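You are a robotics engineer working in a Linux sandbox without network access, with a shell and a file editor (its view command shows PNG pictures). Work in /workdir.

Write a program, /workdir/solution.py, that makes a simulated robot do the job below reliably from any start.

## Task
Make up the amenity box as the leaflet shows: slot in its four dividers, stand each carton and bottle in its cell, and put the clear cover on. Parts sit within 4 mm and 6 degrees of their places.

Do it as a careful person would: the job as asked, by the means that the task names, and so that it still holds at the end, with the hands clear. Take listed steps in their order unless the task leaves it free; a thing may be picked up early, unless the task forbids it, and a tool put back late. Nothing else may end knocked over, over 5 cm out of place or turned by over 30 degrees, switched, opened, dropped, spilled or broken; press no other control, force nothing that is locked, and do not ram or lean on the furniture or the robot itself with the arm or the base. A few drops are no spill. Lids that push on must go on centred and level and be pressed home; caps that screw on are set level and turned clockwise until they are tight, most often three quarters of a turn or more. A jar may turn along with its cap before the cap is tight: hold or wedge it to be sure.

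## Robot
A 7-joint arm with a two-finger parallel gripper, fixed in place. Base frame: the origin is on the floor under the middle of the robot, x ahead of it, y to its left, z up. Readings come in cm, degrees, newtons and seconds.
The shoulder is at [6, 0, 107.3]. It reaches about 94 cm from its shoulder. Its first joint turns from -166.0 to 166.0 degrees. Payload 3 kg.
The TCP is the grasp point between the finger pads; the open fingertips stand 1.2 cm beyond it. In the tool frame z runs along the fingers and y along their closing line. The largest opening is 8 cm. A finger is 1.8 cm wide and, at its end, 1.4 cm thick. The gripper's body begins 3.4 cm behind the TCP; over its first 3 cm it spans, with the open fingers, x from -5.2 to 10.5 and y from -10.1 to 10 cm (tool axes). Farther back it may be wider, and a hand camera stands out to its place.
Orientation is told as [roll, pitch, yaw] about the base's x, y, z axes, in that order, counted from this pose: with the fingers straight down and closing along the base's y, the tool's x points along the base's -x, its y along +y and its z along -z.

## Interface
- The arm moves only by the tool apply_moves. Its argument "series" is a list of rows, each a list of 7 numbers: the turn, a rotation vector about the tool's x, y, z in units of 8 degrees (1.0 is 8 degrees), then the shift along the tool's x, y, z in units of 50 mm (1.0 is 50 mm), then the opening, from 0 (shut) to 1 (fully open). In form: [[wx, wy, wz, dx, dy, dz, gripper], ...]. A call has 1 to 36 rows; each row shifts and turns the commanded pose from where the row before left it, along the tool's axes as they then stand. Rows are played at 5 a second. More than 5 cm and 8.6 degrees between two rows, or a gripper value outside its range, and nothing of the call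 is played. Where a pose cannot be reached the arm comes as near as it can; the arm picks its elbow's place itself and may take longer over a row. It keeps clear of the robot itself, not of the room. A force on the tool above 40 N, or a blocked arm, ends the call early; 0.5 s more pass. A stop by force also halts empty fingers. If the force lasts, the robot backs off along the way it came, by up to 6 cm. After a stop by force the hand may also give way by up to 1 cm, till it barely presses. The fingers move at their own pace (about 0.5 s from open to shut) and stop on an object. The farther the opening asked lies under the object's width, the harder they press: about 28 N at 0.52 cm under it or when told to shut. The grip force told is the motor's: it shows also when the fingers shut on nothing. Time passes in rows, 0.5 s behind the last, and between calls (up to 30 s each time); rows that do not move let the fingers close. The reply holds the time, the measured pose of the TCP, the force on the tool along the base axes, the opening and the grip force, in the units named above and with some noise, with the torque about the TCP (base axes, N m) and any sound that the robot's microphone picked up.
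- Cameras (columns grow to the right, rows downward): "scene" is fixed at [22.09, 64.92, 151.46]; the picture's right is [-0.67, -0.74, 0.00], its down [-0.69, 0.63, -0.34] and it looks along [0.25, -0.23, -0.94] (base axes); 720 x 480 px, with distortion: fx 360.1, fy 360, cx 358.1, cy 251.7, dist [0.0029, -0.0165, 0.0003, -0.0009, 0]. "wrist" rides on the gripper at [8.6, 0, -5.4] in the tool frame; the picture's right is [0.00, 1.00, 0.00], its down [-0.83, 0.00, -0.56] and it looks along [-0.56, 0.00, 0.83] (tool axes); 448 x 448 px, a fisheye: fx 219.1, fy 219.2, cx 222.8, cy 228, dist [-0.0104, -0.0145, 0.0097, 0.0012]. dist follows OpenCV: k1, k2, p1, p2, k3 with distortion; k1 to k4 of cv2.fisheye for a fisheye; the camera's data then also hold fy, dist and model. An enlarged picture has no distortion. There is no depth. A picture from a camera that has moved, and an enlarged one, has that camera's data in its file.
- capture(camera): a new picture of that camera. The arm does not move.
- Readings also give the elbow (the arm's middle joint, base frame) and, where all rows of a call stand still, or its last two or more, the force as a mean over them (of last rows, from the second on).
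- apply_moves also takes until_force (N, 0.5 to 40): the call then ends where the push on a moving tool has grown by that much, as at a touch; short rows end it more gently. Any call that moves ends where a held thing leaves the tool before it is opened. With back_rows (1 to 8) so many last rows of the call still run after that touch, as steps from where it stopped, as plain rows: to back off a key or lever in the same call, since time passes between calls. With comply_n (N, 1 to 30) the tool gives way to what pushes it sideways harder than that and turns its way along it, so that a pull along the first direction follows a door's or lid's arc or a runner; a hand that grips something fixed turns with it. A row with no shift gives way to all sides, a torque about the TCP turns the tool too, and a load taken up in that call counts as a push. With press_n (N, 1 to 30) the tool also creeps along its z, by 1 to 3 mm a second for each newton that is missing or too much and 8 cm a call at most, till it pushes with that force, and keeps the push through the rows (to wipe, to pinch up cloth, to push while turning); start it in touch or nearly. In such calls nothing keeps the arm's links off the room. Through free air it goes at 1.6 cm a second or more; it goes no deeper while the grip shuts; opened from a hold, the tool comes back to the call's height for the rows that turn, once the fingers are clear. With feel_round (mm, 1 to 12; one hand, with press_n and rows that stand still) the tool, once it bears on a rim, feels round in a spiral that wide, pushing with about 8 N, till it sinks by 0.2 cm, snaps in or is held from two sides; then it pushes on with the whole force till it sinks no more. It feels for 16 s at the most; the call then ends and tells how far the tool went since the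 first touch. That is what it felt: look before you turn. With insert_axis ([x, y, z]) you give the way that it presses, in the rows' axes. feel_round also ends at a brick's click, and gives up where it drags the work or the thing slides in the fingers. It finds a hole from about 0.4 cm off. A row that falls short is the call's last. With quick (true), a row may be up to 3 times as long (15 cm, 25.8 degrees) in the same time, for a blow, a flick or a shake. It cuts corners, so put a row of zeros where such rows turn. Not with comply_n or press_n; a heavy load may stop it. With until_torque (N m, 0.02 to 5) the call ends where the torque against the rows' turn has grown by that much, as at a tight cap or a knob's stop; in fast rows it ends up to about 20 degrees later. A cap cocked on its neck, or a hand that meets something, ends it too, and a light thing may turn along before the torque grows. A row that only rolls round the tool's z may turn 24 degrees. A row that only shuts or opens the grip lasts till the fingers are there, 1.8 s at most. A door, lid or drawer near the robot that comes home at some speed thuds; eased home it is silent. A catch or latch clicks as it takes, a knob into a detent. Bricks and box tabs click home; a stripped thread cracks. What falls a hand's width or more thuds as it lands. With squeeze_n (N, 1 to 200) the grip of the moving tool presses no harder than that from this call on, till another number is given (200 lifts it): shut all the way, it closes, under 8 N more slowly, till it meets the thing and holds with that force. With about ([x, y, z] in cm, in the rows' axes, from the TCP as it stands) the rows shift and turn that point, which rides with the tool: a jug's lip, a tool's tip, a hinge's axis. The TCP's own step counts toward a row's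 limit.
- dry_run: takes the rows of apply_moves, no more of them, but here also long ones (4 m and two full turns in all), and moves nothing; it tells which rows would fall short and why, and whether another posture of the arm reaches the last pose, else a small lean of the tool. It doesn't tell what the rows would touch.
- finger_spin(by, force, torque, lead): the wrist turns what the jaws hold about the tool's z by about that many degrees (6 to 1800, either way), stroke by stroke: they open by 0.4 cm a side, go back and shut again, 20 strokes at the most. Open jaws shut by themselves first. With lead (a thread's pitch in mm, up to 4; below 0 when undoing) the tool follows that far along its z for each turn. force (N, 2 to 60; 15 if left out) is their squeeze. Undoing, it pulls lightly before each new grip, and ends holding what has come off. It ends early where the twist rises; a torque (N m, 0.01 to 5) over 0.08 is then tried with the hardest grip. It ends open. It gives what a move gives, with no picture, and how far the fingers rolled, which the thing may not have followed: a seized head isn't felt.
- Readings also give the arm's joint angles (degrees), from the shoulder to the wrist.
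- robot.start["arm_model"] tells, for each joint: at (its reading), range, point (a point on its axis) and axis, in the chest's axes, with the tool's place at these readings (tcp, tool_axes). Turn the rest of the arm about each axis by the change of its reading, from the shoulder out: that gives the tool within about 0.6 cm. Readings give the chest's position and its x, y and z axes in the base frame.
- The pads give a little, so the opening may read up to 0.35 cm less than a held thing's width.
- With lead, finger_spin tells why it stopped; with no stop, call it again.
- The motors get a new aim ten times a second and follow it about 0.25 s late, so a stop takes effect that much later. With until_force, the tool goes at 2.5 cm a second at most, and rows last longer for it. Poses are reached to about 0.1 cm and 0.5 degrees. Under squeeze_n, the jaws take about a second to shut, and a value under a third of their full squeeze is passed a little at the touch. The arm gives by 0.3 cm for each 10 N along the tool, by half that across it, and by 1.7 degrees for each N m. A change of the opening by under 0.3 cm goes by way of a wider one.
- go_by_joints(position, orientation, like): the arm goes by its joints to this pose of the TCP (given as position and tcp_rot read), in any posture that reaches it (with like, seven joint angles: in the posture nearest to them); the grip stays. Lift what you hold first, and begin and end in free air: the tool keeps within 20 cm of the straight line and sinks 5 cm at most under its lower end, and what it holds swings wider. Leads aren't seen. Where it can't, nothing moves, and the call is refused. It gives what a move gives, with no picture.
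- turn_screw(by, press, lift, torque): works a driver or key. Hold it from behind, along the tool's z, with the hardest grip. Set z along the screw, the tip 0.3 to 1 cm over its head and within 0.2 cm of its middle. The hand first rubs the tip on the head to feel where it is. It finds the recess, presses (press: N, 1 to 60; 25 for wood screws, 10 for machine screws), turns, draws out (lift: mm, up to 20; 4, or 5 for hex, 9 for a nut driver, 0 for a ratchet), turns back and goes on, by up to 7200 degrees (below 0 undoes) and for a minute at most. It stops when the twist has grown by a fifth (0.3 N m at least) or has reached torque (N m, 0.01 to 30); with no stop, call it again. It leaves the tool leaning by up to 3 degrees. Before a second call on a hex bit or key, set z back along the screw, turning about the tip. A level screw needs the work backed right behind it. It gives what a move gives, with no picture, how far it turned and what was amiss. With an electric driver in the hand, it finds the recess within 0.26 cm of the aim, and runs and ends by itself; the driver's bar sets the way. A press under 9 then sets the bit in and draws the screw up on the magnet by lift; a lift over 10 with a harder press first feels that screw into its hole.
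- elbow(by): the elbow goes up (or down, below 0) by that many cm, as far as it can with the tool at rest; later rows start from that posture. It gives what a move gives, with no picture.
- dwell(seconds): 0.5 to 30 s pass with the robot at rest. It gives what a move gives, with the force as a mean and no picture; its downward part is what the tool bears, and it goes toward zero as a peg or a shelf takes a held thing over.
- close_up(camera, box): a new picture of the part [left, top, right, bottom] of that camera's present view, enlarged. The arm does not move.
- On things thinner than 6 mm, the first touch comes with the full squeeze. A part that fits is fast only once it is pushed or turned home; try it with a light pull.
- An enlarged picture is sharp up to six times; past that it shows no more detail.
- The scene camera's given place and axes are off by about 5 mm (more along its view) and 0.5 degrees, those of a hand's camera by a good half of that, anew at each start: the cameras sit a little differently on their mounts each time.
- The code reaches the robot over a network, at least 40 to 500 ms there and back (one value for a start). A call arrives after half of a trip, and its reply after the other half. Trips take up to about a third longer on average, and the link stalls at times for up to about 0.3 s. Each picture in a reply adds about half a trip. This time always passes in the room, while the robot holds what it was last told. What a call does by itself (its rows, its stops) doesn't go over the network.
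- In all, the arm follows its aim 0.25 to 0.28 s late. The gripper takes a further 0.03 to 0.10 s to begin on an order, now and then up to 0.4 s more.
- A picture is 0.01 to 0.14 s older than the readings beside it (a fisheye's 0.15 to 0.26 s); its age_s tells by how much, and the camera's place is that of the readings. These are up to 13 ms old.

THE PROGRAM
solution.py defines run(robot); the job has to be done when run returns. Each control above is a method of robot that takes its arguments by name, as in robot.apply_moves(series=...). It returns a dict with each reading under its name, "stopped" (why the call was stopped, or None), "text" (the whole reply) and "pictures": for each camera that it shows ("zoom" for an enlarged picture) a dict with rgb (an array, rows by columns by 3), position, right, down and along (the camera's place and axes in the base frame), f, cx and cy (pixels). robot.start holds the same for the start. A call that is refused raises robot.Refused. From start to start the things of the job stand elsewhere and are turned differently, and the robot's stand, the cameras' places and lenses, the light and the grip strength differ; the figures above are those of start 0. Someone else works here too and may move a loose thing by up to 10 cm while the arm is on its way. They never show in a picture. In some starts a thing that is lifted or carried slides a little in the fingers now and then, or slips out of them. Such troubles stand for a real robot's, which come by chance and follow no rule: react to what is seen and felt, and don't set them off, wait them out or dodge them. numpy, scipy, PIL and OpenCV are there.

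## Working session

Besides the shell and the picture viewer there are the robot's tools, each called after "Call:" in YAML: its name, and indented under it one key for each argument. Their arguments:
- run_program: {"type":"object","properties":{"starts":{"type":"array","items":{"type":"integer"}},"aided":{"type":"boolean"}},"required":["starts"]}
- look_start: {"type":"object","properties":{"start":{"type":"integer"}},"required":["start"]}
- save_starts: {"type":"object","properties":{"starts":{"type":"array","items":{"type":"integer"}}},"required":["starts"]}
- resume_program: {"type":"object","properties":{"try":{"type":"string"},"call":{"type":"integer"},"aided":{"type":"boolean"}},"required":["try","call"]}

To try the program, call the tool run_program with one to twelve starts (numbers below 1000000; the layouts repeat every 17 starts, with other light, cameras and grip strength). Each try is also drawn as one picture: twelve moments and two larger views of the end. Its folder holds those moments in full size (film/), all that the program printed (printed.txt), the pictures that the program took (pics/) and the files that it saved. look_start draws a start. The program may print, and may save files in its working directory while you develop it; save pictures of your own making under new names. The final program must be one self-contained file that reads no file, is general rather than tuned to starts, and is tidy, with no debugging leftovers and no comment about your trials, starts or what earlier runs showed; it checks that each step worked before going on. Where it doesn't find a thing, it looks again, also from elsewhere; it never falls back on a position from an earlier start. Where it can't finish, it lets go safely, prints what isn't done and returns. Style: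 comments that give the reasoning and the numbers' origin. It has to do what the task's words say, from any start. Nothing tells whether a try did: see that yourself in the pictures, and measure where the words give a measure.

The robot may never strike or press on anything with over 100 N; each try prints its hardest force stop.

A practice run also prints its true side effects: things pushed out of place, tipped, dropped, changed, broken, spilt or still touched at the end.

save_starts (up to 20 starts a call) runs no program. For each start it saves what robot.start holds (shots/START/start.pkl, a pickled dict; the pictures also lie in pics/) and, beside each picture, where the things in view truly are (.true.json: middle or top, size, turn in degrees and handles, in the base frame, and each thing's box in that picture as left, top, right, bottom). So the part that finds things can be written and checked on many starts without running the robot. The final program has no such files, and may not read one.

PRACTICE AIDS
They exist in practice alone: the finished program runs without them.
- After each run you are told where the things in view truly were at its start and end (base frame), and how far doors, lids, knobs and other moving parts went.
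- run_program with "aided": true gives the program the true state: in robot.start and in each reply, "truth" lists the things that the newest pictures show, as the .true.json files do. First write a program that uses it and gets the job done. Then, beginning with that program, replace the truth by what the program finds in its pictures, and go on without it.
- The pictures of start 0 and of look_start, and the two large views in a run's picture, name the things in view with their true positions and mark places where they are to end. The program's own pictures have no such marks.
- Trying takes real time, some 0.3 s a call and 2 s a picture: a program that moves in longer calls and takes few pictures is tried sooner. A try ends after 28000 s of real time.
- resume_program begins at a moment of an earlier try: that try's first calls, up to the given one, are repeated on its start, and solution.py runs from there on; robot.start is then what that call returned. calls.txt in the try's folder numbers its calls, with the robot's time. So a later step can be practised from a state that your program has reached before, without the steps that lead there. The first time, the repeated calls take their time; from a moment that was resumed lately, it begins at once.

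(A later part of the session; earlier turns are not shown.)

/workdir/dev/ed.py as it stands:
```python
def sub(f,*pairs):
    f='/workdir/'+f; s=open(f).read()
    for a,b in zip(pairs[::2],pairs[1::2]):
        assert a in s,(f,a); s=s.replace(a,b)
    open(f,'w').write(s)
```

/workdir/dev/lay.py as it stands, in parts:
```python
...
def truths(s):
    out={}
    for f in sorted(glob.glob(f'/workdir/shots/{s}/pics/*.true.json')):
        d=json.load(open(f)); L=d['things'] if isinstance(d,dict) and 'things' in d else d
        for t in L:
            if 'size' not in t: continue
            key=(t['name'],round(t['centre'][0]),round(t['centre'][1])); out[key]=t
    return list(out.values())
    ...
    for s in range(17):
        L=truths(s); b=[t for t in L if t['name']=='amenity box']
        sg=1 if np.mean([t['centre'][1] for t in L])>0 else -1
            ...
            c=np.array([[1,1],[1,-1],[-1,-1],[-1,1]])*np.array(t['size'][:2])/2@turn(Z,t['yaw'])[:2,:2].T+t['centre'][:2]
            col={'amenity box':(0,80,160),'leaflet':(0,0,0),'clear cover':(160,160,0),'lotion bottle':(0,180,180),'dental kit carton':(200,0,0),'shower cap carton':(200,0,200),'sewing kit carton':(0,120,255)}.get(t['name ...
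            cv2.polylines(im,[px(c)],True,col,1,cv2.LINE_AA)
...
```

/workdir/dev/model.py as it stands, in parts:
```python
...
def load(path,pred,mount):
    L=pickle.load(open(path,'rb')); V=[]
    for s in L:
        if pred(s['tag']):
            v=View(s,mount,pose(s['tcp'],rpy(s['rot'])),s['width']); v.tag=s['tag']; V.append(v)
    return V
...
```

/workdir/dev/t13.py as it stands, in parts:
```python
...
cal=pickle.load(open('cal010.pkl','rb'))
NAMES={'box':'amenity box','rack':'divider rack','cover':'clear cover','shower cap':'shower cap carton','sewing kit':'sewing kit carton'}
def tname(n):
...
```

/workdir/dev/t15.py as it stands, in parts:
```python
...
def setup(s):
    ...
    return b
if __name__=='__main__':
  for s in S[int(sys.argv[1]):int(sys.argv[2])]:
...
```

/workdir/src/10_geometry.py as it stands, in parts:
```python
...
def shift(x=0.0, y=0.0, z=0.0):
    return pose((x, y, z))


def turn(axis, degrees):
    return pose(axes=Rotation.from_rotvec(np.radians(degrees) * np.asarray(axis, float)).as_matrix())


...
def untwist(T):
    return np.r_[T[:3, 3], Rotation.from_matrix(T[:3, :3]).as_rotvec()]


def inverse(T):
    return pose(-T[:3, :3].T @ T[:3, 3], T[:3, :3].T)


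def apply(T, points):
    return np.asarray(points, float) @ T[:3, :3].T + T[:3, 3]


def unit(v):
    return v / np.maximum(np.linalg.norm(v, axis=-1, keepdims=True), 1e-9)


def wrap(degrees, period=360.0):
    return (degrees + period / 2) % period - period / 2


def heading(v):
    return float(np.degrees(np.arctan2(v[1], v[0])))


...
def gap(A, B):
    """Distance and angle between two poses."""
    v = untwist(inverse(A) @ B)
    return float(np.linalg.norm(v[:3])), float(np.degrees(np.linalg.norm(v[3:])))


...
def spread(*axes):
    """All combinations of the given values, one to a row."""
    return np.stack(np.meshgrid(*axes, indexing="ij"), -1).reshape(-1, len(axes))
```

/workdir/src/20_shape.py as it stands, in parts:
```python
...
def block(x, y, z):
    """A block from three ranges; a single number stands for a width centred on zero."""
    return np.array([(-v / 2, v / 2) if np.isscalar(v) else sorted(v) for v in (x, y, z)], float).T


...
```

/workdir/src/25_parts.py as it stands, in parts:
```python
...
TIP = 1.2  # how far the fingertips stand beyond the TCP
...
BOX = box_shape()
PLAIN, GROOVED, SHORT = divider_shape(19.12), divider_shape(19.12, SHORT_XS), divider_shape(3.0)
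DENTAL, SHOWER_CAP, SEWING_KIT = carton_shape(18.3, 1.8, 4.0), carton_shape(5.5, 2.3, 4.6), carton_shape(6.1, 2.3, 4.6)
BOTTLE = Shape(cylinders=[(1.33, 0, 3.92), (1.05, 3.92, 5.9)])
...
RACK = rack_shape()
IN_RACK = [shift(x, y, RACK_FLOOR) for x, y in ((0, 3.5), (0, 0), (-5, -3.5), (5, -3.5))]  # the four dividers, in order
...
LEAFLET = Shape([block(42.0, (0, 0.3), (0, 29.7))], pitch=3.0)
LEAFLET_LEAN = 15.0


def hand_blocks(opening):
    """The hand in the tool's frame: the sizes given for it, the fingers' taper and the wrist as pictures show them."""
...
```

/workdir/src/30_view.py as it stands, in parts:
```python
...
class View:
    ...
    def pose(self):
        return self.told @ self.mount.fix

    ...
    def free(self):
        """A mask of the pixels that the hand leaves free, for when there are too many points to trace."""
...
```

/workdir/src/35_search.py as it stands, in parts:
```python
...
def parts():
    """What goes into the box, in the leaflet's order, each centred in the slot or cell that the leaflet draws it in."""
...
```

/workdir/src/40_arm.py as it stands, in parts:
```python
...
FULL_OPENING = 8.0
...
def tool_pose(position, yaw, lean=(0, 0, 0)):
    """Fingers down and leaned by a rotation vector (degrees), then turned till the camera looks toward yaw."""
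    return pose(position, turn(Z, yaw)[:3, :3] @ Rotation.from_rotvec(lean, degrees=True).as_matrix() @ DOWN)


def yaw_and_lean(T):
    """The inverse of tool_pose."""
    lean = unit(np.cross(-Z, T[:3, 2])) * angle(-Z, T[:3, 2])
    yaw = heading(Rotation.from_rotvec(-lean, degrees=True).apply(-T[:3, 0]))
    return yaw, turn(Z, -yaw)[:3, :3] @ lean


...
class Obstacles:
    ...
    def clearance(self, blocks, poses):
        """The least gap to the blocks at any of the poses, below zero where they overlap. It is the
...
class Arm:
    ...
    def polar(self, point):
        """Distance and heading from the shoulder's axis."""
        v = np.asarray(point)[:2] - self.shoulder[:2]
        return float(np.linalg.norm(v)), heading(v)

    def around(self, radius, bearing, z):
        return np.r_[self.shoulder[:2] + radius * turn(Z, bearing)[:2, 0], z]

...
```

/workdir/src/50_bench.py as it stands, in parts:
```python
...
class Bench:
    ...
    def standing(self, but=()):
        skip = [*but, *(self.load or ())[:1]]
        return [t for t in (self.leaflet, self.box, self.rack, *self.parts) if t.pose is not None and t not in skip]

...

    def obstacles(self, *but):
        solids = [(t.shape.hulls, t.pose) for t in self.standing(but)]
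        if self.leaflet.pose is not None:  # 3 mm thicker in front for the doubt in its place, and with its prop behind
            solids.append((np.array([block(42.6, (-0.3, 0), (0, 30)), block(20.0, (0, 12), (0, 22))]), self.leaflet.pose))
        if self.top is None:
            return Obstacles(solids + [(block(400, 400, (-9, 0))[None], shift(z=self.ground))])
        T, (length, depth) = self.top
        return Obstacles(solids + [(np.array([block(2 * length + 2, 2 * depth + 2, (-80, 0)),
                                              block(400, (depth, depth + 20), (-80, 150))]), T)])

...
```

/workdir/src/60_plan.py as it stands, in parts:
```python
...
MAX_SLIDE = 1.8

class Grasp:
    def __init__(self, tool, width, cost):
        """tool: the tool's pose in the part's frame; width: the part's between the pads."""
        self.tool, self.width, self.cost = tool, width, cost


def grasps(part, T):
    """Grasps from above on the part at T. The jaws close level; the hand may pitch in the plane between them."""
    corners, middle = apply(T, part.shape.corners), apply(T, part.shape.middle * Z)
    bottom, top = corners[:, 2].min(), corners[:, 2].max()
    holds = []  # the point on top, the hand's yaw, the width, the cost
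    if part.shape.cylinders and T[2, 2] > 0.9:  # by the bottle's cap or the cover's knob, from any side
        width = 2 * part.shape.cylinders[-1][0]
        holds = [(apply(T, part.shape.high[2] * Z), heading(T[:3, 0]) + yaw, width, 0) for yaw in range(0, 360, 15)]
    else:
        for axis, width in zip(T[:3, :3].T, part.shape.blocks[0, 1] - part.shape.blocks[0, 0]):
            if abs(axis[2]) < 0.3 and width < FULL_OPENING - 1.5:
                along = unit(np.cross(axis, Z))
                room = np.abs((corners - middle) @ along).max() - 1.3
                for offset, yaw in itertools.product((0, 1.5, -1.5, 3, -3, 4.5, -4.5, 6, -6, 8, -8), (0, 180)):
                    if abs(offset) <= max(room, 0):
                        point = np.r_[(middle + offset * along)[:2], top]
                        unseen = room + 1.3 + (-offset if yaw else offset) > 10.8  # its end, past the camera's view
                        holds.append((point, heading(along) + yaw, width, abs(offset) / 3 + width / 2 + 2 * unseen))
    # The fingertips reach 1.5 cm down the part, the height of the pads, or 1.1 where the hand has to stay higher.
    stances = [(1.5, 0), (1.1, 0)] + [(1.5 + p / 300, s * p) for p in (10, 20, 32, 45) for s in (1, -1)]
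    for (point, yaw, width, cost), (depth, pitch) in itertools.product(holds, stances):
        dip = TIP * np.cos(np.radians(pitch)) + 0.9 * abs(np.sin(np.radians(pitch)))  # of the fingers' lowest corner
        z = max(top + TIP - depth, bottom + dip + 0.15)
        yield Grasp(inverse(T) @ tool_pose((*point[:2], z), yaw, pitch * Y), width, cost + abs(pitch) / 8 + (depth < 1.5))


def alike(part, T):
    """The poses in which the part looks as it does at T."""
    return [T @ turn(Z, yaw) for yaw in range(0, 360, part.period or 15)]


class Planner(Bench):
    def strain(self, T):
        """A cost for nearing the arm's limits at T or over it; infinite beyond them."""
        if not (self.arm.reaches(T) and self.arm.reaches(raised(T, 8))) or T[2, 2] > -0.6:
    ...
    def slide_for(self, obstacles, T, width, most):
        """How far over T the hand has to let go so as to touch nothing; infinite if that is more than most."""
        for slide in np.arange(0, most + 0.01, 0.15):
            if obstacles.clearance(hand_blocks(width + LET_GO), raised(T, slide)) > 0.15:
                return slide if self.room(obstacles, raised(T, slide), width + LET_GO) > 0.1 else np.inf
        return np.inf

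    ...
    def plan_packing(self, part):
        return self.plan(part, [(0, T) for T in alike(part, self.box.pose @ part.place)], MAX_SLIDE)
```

```bash
cd /workdir; python3 - <<'E'
s=open('src/60_plan.py').read()
a=s.index('class Grasp:'); b=s.index('def alike')
new='''class Grasp:
    def __init__(self, tool, width, cost):
        """tool: the tool's pose in the part's frame; width: the part's between the pads."""
        self.tool, self.width, self.cost = tool, width, cost


def holds(part, T):
    """Where the part at T can be held from above: a frame on its top, with z out of it and y the jaws'
    closing line, the part's width and height there, and a cost."""
    shape, up = part.shape, T[2, :3]
    if shape.cylinders and up[2] > 0.7:  # by the bottle's cap or the cover's knob, from any side
        for yaw in range(0, 360, 15):
            yield shift(z=shape.high[2]) @ turn(Z, yaw), 2 * shape.cylinders[-1][0], shape.high[2], 0
    elif shape is BOTTLE:  # lying, by the top of its body
        radius, _, shoulder = shape.cylinders[0]
        up = unit(up * [1, 1, 0])
        for along in (Z, -Z):
            yield pose((shoulder - 1.4) * Z + radius * up, np.c_[along, np.cross(up, along), up]), 2 * radius, 2 * radius, 0
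    else:
        low, high = shape.blocks[0]
        up = np.sign(up) * (np.abs(up) == np.abs(up).max())
        for across in (X, Y, Z, -X, -Y, -Z):
            axes = np.c_[np.cross(across, up), across, up]
            length, width, height = (high - low) @ np.abs(axes)
            for offset in (0, 1.5, -1.5, 3, -3, 4.5, -4.5, 6, -6, 7.8, -7.8):
                if not across @ up and width < FULL_OPENING - 1.5 and abs(offset) <= max(length / 2 - 1.2, 0):
                    unseen = length / 2 + offset > 10.8  # its end would lie past the camera's view
                    yield pose((low + high) / 2, axes) @ shift(offset, 0, height / 2), width, height, abs(offset) / 3 + width / 2 + 2 * unseen


def grasps(part, T):
    """The hand may pitch in the plane between the jaws. The fingertips reach 1.5 cm down the part, the
    height of the pads, or 1.1 where the hand has to stay higher."""
    stances = [(1.5, 0), (1.1, 0)] + [(1.5 + p / 300, s * p) for p in (10, 20, 32, 45) for s in (1, -1)]
    for (top, width, height, cost), (depth, pitch) in itertools.product(holds(part, T), stances):
        dip = TIP * np.cos(np.radians(pitch)) + 0.9 * abs(np.sin(np.radians(pitch)))  # of the fingers' lowest corner
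        z = max(TIP - depth, dip + 0.12 - height)
        yield Grasp(top @ tool_pose(z * Z, 0, pitch * Y), width, cost + abs(pitch) / 8 + (depth < 1.5))


'''
s=s[:a]+new+s[b:]
s+='''
    def on_dresser(self, shape, T, margin):
        top, half = self.top
        return (np.abs(apply(inverse(top) @ T, shape.corners)[:, :2]) < np.array(half) - margin).all()

    def free_spots(self, part, rest, count=40):
        """The best (cost, pose) pairs for setting the part down as in rest: near to where it is, well within
        the arm's reach, and with room round it for the fingers."""
        obstacles, spots = self.obstacles(part), []
        rest = shift(*-apply(rest, part.shape.middle)[:2]) @ rest
        corners = apply(rest, part.shape.corners)
        bulk = np.array([[corners.min(0) * [1, 1, 0] + [-0.5, -0.5, 2.1], corners.max(0) + [0.5, 0.5, 2.1]]])
        here = part.pose[:3, 3]
        bearing = self.arm.polar(here)[1]
        for radius, aside, yaw in itertools.product(range(52, 78, 3), range(-36, 37, 3), range(0, 180, 30) if part.period else [0]):
            T = pose(self.arm.around(radius, bearing + aside, self.ground)) @ turn(Z, bearing + yaw)
            if self.on_dresser(part.shape, T @ rest, 2.5):
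                room = obstacles.clearance(bulk, T)
                if room > 0.6:
                    spots.append((np.linalg.norm(T[:3, 3] - here) / 10 + 3 * (obstacles.ENOUGH - room), T))
        turns = range(0, 360, 180 if part.period else 45)
        return [(cost, T @ turn(Z, yaw) @ rest) for cost, T in sorted(spots, key=lambda spot: spot[0])[:count] for yaw in turns]

    def plan_parking(self, part):
        """A move to a free spot, from which the part can then be packed."""
        spots, here = self.free_spots(part, np.eye(4)), part.pose
        for _ in range(4):
            plan = self.plan(part, spots, 0.3)
            if not plan:
                return None
            part.pose = plan[2]
            onward, part.pose = self.plan_packing(part), here
            if onward:
                return plan
            spots = [(cost, T) for cost, T in spots if gap(T, plan[2])[0] > 5]
        return None

    def roomier_box(self):
        """The least shift and turn of the box that lets the hand pass the leaflet at each place still to be filled;
        None if it passes already, or if nothing near is free. The box stays within 4 cm and 15 degrees."""
        leaflet = Obstacles(self.leaflet_solids())
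        others = self.obstacles(self.box, *[p for p in self.parts if p.holder is self.box])
        hands = [[p.place @ tool_pose((0, 0, p.shape.high[2] - 0.3), yaw) for yaw in (0, 180)]
                 for p in self.parts if p.holder is not self.box and p.shape in (PLAIN, GROOVED, DENTAL)]
        moves = spread(np.arange(-3, 3.1, 0.5), np.arange(-4, 4.1, 0.5), np.arange(-15, 16, 5))
        costs = np.hypot(moves[:, 0], moves[:, 1]) + np.abs(moves[:, 2]) / 8
        raised_box = BOX.hulls[:1] + [[0, 0, 2.1], [0, 0, 2.1]], BOX.hulls[:1] + [[0, 0, 0.9], [0, 0, 0]]
        for room in (0.8, 0.3):
            for x, y, yaw in moves[np.argsort(costs)]:
                T = self.box.pose @ shift(x, y) @ turn(Z, yaw)
                if all(max(leaflet.clearance(hand_blocks(3), T @ H) for H in pair) > 0.3 + room / 2 * any((x, y, yaw)) for pair in hands):
                    if not any((x, y, yaw)):
                        return None
                    if np.hypot(x, y) <= 4 and self.on_dresser(BOX, T, 1) and others.clearance(raised_box[1], T) > room:
                        return T
        return None
'''
s=s.replace('''        raised_box = BOX.hulls[:1] + [[0, 0, 2.1], [0, 0, 2.1]], BOX.hulls[:1] + [[0, 0, 0.9], [0, 0, 0]]
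''','''        rim = BOX.hulls[:1] + 0.9 * Z  # its base, lifted off the dresser, which is no obstacle to it
''').replace("raised_box[1]","rim")
open('src/60_plan.py','w').write(s)
E
cd dev; python3 - <<'E'
from ed import sub
sub('src/50_bench.py','''    def obstacles(self, *but):
        solids = [(t.shape.hulls, t.pose) for t in self.standing(but)]
        if self.leaflet.pose is not None:  # 3 mm thicker in front for the doubt in its place, and with its prop behind
            solids.append((np.array([block(42.6, (-0.3, 0), (0, 30)), block(20.0, (0, 12), (0, 22))]), self.leaflet.pose))
''','''    def obstacles(self, *but):
        solids = [(LEAFLET_BULK if t is self.leaflet else t.shape.hulls, t.pose) for t in self.standing(but)]
''')
sub('src/25_parts.py',"LEAFLET_LEAN = 15.0\n","""LEAFLET_LEAN = 15.0
# What to keep clear of: 3 mm more in front for the doubt in its place, and its prop behind.
LEAFLET_BULK = np.array([block(42.6, (-0.3, 0.3), (0, 30)), block(20.0, (0, 12), (0, 22))])
""")
sub('src/60_plan.py',"Obstacles(self.leaflet_solids())","Obstacles([(LEAFLET_BULK, self.leaflet.pose)])")
E
cat > t24.py <<'E'
from t15 import *
from lay import truths
class F2:
    def __init__(s,n): s.start=pickle.load(open(f'/workdir/shots/{n}/start.pkl','rb'))
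def tbench(n,cls=None):
    b=(cls or Planner)(F2(n)); L=truths(n); by=lambda k:[t for t in L if t['name']==k]
    b.box.pose=fr(by('amenity box')[0]); b.rack.shape=RACK; b.rack.pose=fr(by('divider rack')[0])@turn(Z,90)
    b.leaflet.pose=fr(by('leaflet')[0])@shift(y=-7.25)@b.leaflet.upright
    for p,T in zip(b.parts,IN_RACK): p.pose,p.holder=b.rack.pose@T,b.rack
    for k,(nm,i) in zip(range(4,11),[('dental kit carton',0),('dental kit carton',1),('shower cap carton',0),('sewing kit carton',0),('lotion bottle',0),('lotion bottle',1),('clear cover',0)]): b.parts[k].pose=fr(by(nm)[i])
    ref=setup(44); sg=np.sign(b.box.pose[1,3]); T=ref.top[0].copy()
    if sg<0: T=shift(T[0,3],-T[1,3],80)@turn(Z,-135)
    b.top=T,ref.top[1]; return b
def desc(b,p,r):
    g,o,T=r; A=p.pose@g.tool; B=T@g.tool; sl=b.slide_for(b.obstacles(p),B,g.width,MAX_SLIDE)
    return f'{p.name[:6]} x{g.tool[0,3]:.0f} p{yaw_and_lean(A)[1][1]:.0f} o{o-g.width:.1f} d{sl:.1f}{" W"*(g.width>3)}'.replace(' x0','').replace(' x-0','').replace(' p0','').replace(' p-0','').replace(' o1.8','').replace(' d0.0','')
if __name__=='__main__':
  for s in map(int,sys.argv[1:]):
    try: b=setup(s) if s>30 else tbench(s)
    except IndexError: print(s,'incomplete'); continue
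    t0=time.time(); out=[]
    T=b.roomier_box()
    if T is not None: out.append(f'ROOM {(untwist(inverse(b.box.pose)@T)*[1,1,1,1,1,57.3])[[0,1,5]].round(1)}'); b.box.pose=T
    for p in b.parts:
        r=b.plan_packing(p)
        if not r:
            r=b.plan_parking(p)
            if r: out.append('PARK '+desc(b,p,r)); p.pose=r[2]; r=b.plan_packing(p)
        out.append(desc(b,p,r) if r else p.name[:6]+f' NONE r{b.arm.polar(p.pose[:3,3])[0]:.0f} a{wrap(heading(p.pose[:3,0])-b.arm.polar(p.pose[:3,3])[1],180):.0f}')
        p.pose=b.box.pose@p.place; p.holder=b.box
    print(s,s%17,round(time.time()-t0,1),'; '.join(out),flush=True)
E
python3 -c "
from t24 import *
for s in (44,45,46,48,50): print(s,setup(s).top[0][:2].round(2).tolist(),setup(s).top[1])"
(python3 t24.py 36 39 41 42 43 44 0 1 3 > /tmp/o1 2>&1 &) ; python3 t24.py 45 46 47 48 49 50 4 6; sleep 5; cat /tmp/o1
```

```text
44 [[0.7, 0.71, 0.0, 78.39], [-0.71, 0.7, 0.0, 36.65]] (68.87350463867188, 20.861873626708984)
45 [[0.71, 0.71, 0.0, 75.07], [-0.71, 0.71, 0.0, 33.35]] (68.8721923828125, 20.5060977935791)
46 [[-0.71, 0.71, 0.0, 33.27], [-0.71, -0.71, 0.0, -68.07]] (69.15504455566406, 20.5060977935791)
48 [[0.71, 0.71, 0.0, 64.59], [-0.71, 0.71, 0.0, 43.9]] (69.1700210571289, 20.44403839111328)
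50 [[0.7, 0.71, 0.0, 64.89], [-0.71, 0.7, 0.0, 43.21]] (69.3014144897461, 20.61482810974121)Traceback (most recent call last):
  File "/workdir/dev/t24.py", line 29, in <module>
    out.append(desc(b,p,r) if r else p.name[:6]+f' NONE r{b.arm.polar(p.pose[:3,3])[0]:.0f} a{wrap(heading(p.pose[:3,0])-b.arm.polar(p.pose[:3,3])[1],180):.0f}')
               ~~~~^^^^^^^
  File "/workdir/dev/t24.py", line 16, in desc
    return f'{p.name[:6]} x{g.tool[0,3]:.0f} p{yaw_and_lean(A)[1][1]:.0f} o{o-g.width:.1f} d{sl:.1f}{" W"*(g.width>3)}'.replace(' x0','').replace(' x-0','').replace(' p0','').replace(' p-0','').replace(' o1.8','').replace(' d0.0','')
                                                                                                     ~~~~^^~~~~~~~~~~
TypeError: can't multiply sequence by non-int of type 'numpy.bool'
```

```bash
cd /workdir && ls && ls src dev runs && wc -l src/*.py
```

```text
__pycache__
dev
pics
runs
shots
solution.py
src
start0
dev:
a.png
b.png
bench36.pkl
bench39.pkl
bench41.pkl
bench42.pkl
bench43.pkl
bench44.pkl
bench45.pkl
bench46.pkl
bench47.pkl
bench48.pkl
bench49.pkl
bench50.pkl
box.pkl
box2.pkl
build.sh
cal010.pkl
colours.pkl
e1.py
e2.py
e3.py
e4.py
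e5.py
e6.py
e7.py
e8.py
ed.py
h.py
lay.py
lib.py
m1.py
m2.py
m3.py
mini.py
model.py
mont.py
ortho.py
ov.py
ov0.png
ov1.png
ov2.png
sh.py
shots.py
t1.py
t10.py
t11.py
t12.py
t13.py
t14.py
t15.py
t16.py
t17.py
t18.py
t19.py
t2.py
t20.py
t21.py
t22.py
t23.py
t24.py
t3.py
t4.py
t5.py
t6.py
t7.py
t8.py
t9.py
u.py

runs:
002_start1
003_start2
004_start2
005_start2
006_start4
007_start4
008_start4
009_start17
009_start18
009_start20
009_start21
009_start23
009_start26
010_start36
010_start39
010_start41
010_start42
010_start43
010_start44
010_start45
010_start46
010_start47
010_start48
010_start49
010_start50
011_start42
011_start44
012_start42
013_start44
014_start44
015_start44
016_start44
017_start44
018_start44
019_start44
020_start44
021_start44

src:
10_geometry.py
20_shape.py
25_parts.py
30_view.py
35_search.py
40_arm.py
50_bench.py
60_plan.py
70_hand.py
   79 src/10_geometry.py
  114 src/20_shape.py
   79 src/25_parts.py
  232 src/30_view.py
  133 src/35_search.py
  153 src/40_arm.py
  221 src/50_bench.py
  159 src/60_plan.py
  141 src/70_hand.py
 1311 total
```

```bash
cd /workdir && cat src/00* src/10_geometry.py src/20_shape.py src/25_parts.py
```

```text
import functools
import itertools

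import cv2
import numpy as np
from scipy import ndimage
from scipy.optimize import least_squares
from scipy.spatial.transform import Rotation

# ----------------------------------------------------------------------------------------------
# Poses: 4x4 matrices, lengths in cm, angles in degrees unless a name says otherwise.
# ----------------------------------------------------------------------------------------------

X, Y, Z = np.eye(3)


def pose(position=(0, 0, 0), axes=None):
    T = np.eye(4)
    T[:3, 3] = position
    if axes is not None:
        T[:3, :3] = axes
    return T


def shift(x=0.0, y=0.0, z=0.0):
    return pose((x, y, z))


def turn(axis, degrees):
    return pose(axes=Rotation.from_rotvec(np.radians(degrees) * np.asarray(axis, float)).as_matrix())


def twist(v):
    """The pose for a shift v[:3] and a rotation vector v[3:] (radians)."""
    return pose(v[:3], cv2.Rodrigues(np.asarray(v[3:], float))[0])


def untwist(T):
    return np.r_[T[:3, 3], Rotation.from_matrix(T[:3, :3]).as_rotvec()]


def inverse(T):
    return pose(-T[:3, :3].T @ T[:3, 3], T[:3, :3].T)


def apply(T, points):
    return np.asarray(points, float) @ T[:3, :3].T + T[:3, 3]


def unit(v):
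    return v / np.maximum(np.linalg.norm(v, axis=-1, keepdims=True), 1e-9)


def wrap(degrees, period=360.0):
    return (degrees + period / 2) % period - period / 2


def heading(v):
    return float(np.degrees(np.arctan2(v[1], v[0])))


def angle(a, b):
    return float(np.degrees(np.arccos(np.clip(unit(np.asarray(a, float)) @ unit(np.asarray(b, float)), -1, 1))))


def gap(A, B):
    """Distance and angle between two poses."""
    v = untwist(inverse(A) @ B)
    return float(np.linalg.norm(v[:3])), float(np.degrees(np.linalg.norm(v[3:])))


def between(A, B, share):
    """The pose that far along the straight line and the shortest turn from A to B."""
    return A @ twist(share * untwist(inverse(A) @ B))


def spread(*axes):
    """All combinations of the given values, one to a row."""
    return np.stack(np.meshgrid(*axes, indexing="ij"), -1).reshape(-1, len(axes))
# ----------------------------------------------------------------------------------------------
# Shapes: solids made of blocks and of cylinders on their z axis, with sample points on the edges.
# ----------------------------------------------------------------------------------------------

ROUNDING = 0.05  # radius of the parts' edges, as measured in close-ups


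def block(x, y, z):
    """A block from three ranges; a single number stands for a width centred on zero."""
    return np.array([(-v / 2, v / 2) if np.isscalar(v) else sorted(v) for v in (x, y, z)], float).T


class Shape:
    def __init__(self, blocks=(), cylinders=(), stripes=(), clear=False, floor=None, pitch=0.9):
        """cylinders: (radius, bottom, top); stripes: printed rectangles, as blocks without height;
        clear: the blocks hide nothing; floor: edges at this height are left out, since the contact
        shadow blurs them."""
        self.blocks = np.array(blocks, float).reshape(-1, 2, 3)
        self.cylinders = list(cylinders)
        self.clear = clear
        round_hulls = [block(a * r, b * r, (z0, z1)) for r, z0, z1 in cylinders for a, b in ((2, 1), (1, 2), (1.6, 1.6))]
        self.hulls = np.array(list(self.blocks) + round_hulls)
        self.low, self.high = self.hulls[:, 0].min(0), self.hulls[:, 1].max(0)
        self.middle, self.size = (self.low + self.high) / 2, self.high - self.low
        self.corners = spread(*zip(self.low, self.high))
        rows = [row for b in self.blocks for row in self._block_edges(b, pitch)]
        rows += [row for c in cylinders for row in self._rims(*c)]
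        rows = [r for r in rows if self._exposed(r[0], r[2], r[3]) and (floor is None or r[0][2] > floor + 0.01)]
        for low, high in stripes:
            for y in (low[1], high[1]):
                rows += [(np.array([x, y, high[2]]), X, Z, Z, half) for x, half in self._cuts(low[0], high[0], pitch)]
        self.point, self.tangent, self.face_a, self.face_b, self.half = map(np.array, zip(*rows))

    @staticmethod
    def _cuts(start, end, pitch):
        """Middles and half lengths of the pieces of an edge; its rounded ends are left out."""
        start, end = start + 0.08, end - 0.08
        n = max(1, round((end - start) / pitch))
        half = (end - start) / n / 2
        return [(start + (2 * i + 1) * half, half) for i in range(n)]

    def _block_edges(self, limits, pitch):
        for along in range(3):
            a, b = (along + 1) % 3, (along + 2) % 3
            for i, j in itertools.product((0, 1), repeat=2):
                for place, half in self._cuts(*limits[:, along], pitch):
                    p = np.zeros(3)
                    p[[along, a, b]] = place, limits[i, a], limits[j, b]
                    yield p, np.eye(3)[along], np.eye(3)[a] * (2 * i - 1), np.eye(3)[b] * (2 * j - 1), half

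    @staticmethod
    def _rims(radius, bottom, top, n=20):
        for a in np.arange(n) * 2 * np.pi / n:
            out = np.array([np.cos(a), np.sin(a), 0])
            for z, sign in ((bottom, -1), (top, 1)):
                yield radius * out + z * Z, np.cross(Z, out), out, sign * Z, 0.1 * radius

    def _exposed(self, p, a, b):
        """False for an edge that lies against another solid of the shape."""
        return not self.contains(p + 0.03 * np.array([a + b, a - b, b - a])).any()

    def contains(self, points, margin=0.0):
        p = points[:, None]
        inside = ((p > self.blocks[:, 0] - margin) & (p < self.blocks[:, 1] + margin)).all(2).any(1)
        for r, z0, z1 in self.cylinders:
            inside |= ((np.hypot(points[:, 0], points[:, 1]) < r + margin)
                       & (points[:, 2] > z0 - margin) & (points[:, 2] < z1 + margin))
        return inside

    def hides(self, eye, points, margin):
        """Which points lie behind the shape, grown by margin, as seen from eye (all in its frame)."""
        ray = points - eye
        ray = np.where(np.abs(ray) < 1e-9, 1e-9, ray)
        hidden = np.zeros(len(points), bool)
        if len(self.blocks) and not self.clear:
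            t0 = (self.blocks[:, 0] - margin - eye) / ray[:, None]
            t1 = (self.blocks[:, 1] + margin - eye) / ray[:, None]
            enter, leave = np.minimum(t0, t1).max(2), np.maximum(t0, t1).min(2)
            hidden |= ((enter < leave) & (enter < 1) & (leave > 0)).any(1)
        for r, z0, z1 in self.cylinders:
            a, b = (ray[:, :2] ** 2).sum(1), ray[:, :2] @ eye[:2]
            root = np.sqrt(np.maximum(b * b - a * (eye[:2] @ eye[:2] - (r + margin) ** 2), 0))
            t0, t1 = (z0 - margin - eye[2]) / ray[:, 2], (z1 + margin - eye[2]) / ray[:, 2]
            enter = np.maximum((-b - root) / a, np.minimum(t0, t1))
            leave = np.minimum((-b + root) / a, np.maximum(t0, t1))
            hidden |= (enter < leave) & (enter < 1) & (leave > 0)
        return hidden

    def edges(self, eye):
        """Points, tangents and half lengths of the edge pieces that show from eye."""
        sight = unit(eye - self.point)
        see_a, see_b = (sight * self.face_a).sum(1), (sight * self.face_b).sum(1)
        # A rounded edge shows as a crease halfway round its fillet, or as an outline where the sight grazes it.
        middle = unit(self.face_a + self.face_b)
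        graze = unit(np.cross(self.tangent, sight))
        graze *= np.sign((graze * middle).sum(1))[:, None]
        bulge = np.where(((see_a > 0) & (see_b > 0))[:, None], middle, graze)
        printed = (self.face_a * self.face_b).sum(1) > 0.5
        point = self.point + ROUNDING * (bulge - self.face_a - self.face_b) * ~printed[:, None]
        # The crease before a face that is barely seen would be mistaken for the outline just behind it.
        faint = (np.minimum(see_a, see_b) > 0) & (np.minimum(see_a, see_b) < 0.1)
        index = np.flatnonzero(self.clear | ((np.maximum(see_a, see_b) > 0) & ~faint))
        point, tangent, half = [point[index]], [self.tangent[index]], [self.half[index]]
        reach = np.hypot(eye[0], eye[1])
        for r, z0, z1 in self.cylinders:
            if reach > 1.2 * r:
                for sign, (z, h) in itertools.product((1, -1), self._cuts(z0, z1, 0.4)):
                    a = np.arctan2(eye[1], eye[0]) + sign * np.arccos(r / reach)
                    point.append([[r * np.cos(a), r * np.sin(a), z]])
                    tangent.append([Z])
                    half.append([h])
        point, tangent, half = np.concatenate(point), np.concatenate(tangent), np.concatenate(half)
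        shown = ~self.hides(eye, point, -ROUNDING * 0.9)
        return point[shown], tangent[shown], half[shown]
# ----------------------------------------------------------------------------------------------
# The kit. Sizes were measured by fitting blocks to close-ups from many sides. Each part's frame
# has its origin under its middle, x along its length and z up.
# ----------------------------------------------------------------------------------------------

BASE, FLOOR, RIM = 1.0, 1.2, 3.4  # heights of the box's base plate, of the floor inside and of its walls
INNER_X, INNER_Y = 9.6, 4.0  # half its inner length and width; the front, with the short cells, is -y
PLAIN_Y, GROOVED_Y = 1.73, -0.72  # slots of the long dividers
SHORT_XS = (-3.65, 3.05)  # slots of the short dividers
PARTITION_X = 6.5  # the low fixed wall between the bottles
SLOT, RIB = 0.47, 0.31  # width of a slot; width and depth of the ribs that form it
SHEET, SHEET_HEIGHT = 0.4, 3.2  # thickness and height of the dividers
RACK_FLOOR = 0.6
TIP = 1.2  # how far the fingertips stand beyond the TCP


def rib_pair(middle):
    return [(middle + s * SLOT / 2, middle + s * (SLOT / 2 + RIB)) for s in (1, -1)]


def box_shape():
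    up = (BASE, RIM)
    blocks = [block(22.9, 11.25, (0, BASE)), block(2 * INNER_X, 2 * INNER_Y, (BASE, FLOOR)),
              block((PARTITION_X - 0.15, PARTITION_X + 0.15), (-INNER_Y, -1.05), (BASE, 2.6))]
    for s in (1, -1):
        blocks.append(block(2 * INNER_X + 1.0, (s * INNER_Y, s * (INNER_Y + 0.5)), up))
        blocks.append(block((s * INNER_X, s * (INNER_X + 0.5)), 2 * INNER_Y, up))
        blocks += [block((s * INNER_X, s * (INNER_X - 0.3)), y, up) for y in rib_pair(PLAIN_Y) + rib_pair(GROOVED_Y)]
    blocks += [block(x, (-INNER_Y, 0.3 - INNER_Y), up) for middle in SHORT_XS for x in rib_pair(middle)]
    return Shape(blocks, floor=0)


def divider_shape(length, grooves=()):
    up = (0, SHEET_HEIGHT)
    ribs = [block(x, (-SHEET / 2 - 0.3, -SHEET / 2), up) for middle in grooves for x in rib_pair(middle)]
    return Shape([block(length, SHEET, up)] + ribs, pitch=0.6)


def carton_shape(length, width, height):
    return Shape([block(length, width, (0, height))], stripes=[block(length, 0.18 * width, (height, height))], pitch=0.7)


def rack_shape():
    clips = [(x, y) for x in (-7.0, 7.0) for y in (3.5, 0.0)] + [(-5.0, -3.5), (5.0, -3.5)]
    return Shape([block(20.0, 10.0, (0, RACK_FLOOR))]
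                 + [block((x - 0.93, x + 0.93), (y + s * 0.26, y + s * 0.9), (RACK_FLOOR, 1.6))
                    for x, y in clips for s in (1, -1)], floor=0)


BOX = box_shape()
PLAIN, GROOVED, SHORT = divider_shape(19.12), divider_shape(19.12, SHORT_XS), divider_shape(3.0)
DENTAL, SHOWER_CAP, SEWING_KIT = carton_shape(18.3, 1.8, 4.0), carton_shape(5.5, 2.3, 4.6), carton_shape(6.1, 2.3, 4.6)
BOTTLE = Shape(cylinders=[(1.33, 0, 3.92), (1.05, 3.92, 5.9)])
COVER = Shape([block(21.0, 9.8, (0, 6.77))], [(0.66, 6.77, 7.63), (1.17, 7.63, 8.8)], clear=True)
RACK = rack_shape()
IN_RACK = [shift(x, y, RACK_FLOOR) for x, y in ((0, 3.5), (0, 0), (-5, -3.5), (5, -3.5))]  # the four dividers, in order
FULL_RACK = Shape([*RACK.blocks, *[b + T[:3, 3] for s, T in zip((PLAIN, GROOVED, SHORT, SHORT), IN_RACK) for b in s.blocks]], floor=0)
# An A3 board; its frame has the origin in the middle of its lower edge, z up the face and y into it.
LEAFLET = Shape([block(42.0, (0, 0.3), (0, 29.7))], pitch=3.0)
LEAFLET_LEAN = 15.0
# What to keep clear of: 3 mm more in front for the doubt in its place, and its prop behind.
LEAFLET_BULK = np.array([block(42.6, (-0.3, 0.3), (0, 30)), block(20.0, (0, 12), (0, 22))])


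def hand_blocks(opening):
    """The hand in the tool's frame: the sizes given for it, the fingers' taper and the wrist as pictures show them."""
    blocks = [block((-3.2, 3.2), 20.2, (-10.0, -3.4)), block((-5.2, 10.5), 5.0, (-10.0, -3.4)),
              block((6.0, 12.0), 5.0, (-10.0, -4.6)), block(11.0, 11.0, (-30.0, -10.0))]
    for s in (1, -1):
        pad = s * opening / 2
        blocks += [block(1.8, (pad, pad + s * 1.4), (-0.6, TIP)), block(2.1, (pad + s * 0.3, pad + s * 2.6), (-3.4, -0.6))]
    return np.array(blocks)


@functools.lru_cache(maxsize=None)
def hand_shape(opening):
    """What of the hand stands in its own camera's way: the fingers, and the body as far as its rounded edge shows."""
    blocks = hand_blocks(opening)
    return Shape([block((-3.2, 1.4), 20.2, (-10.0, -3.4)), *blocks[4:]], pitch=50)cat: 'src/00*': No such file or directory
```

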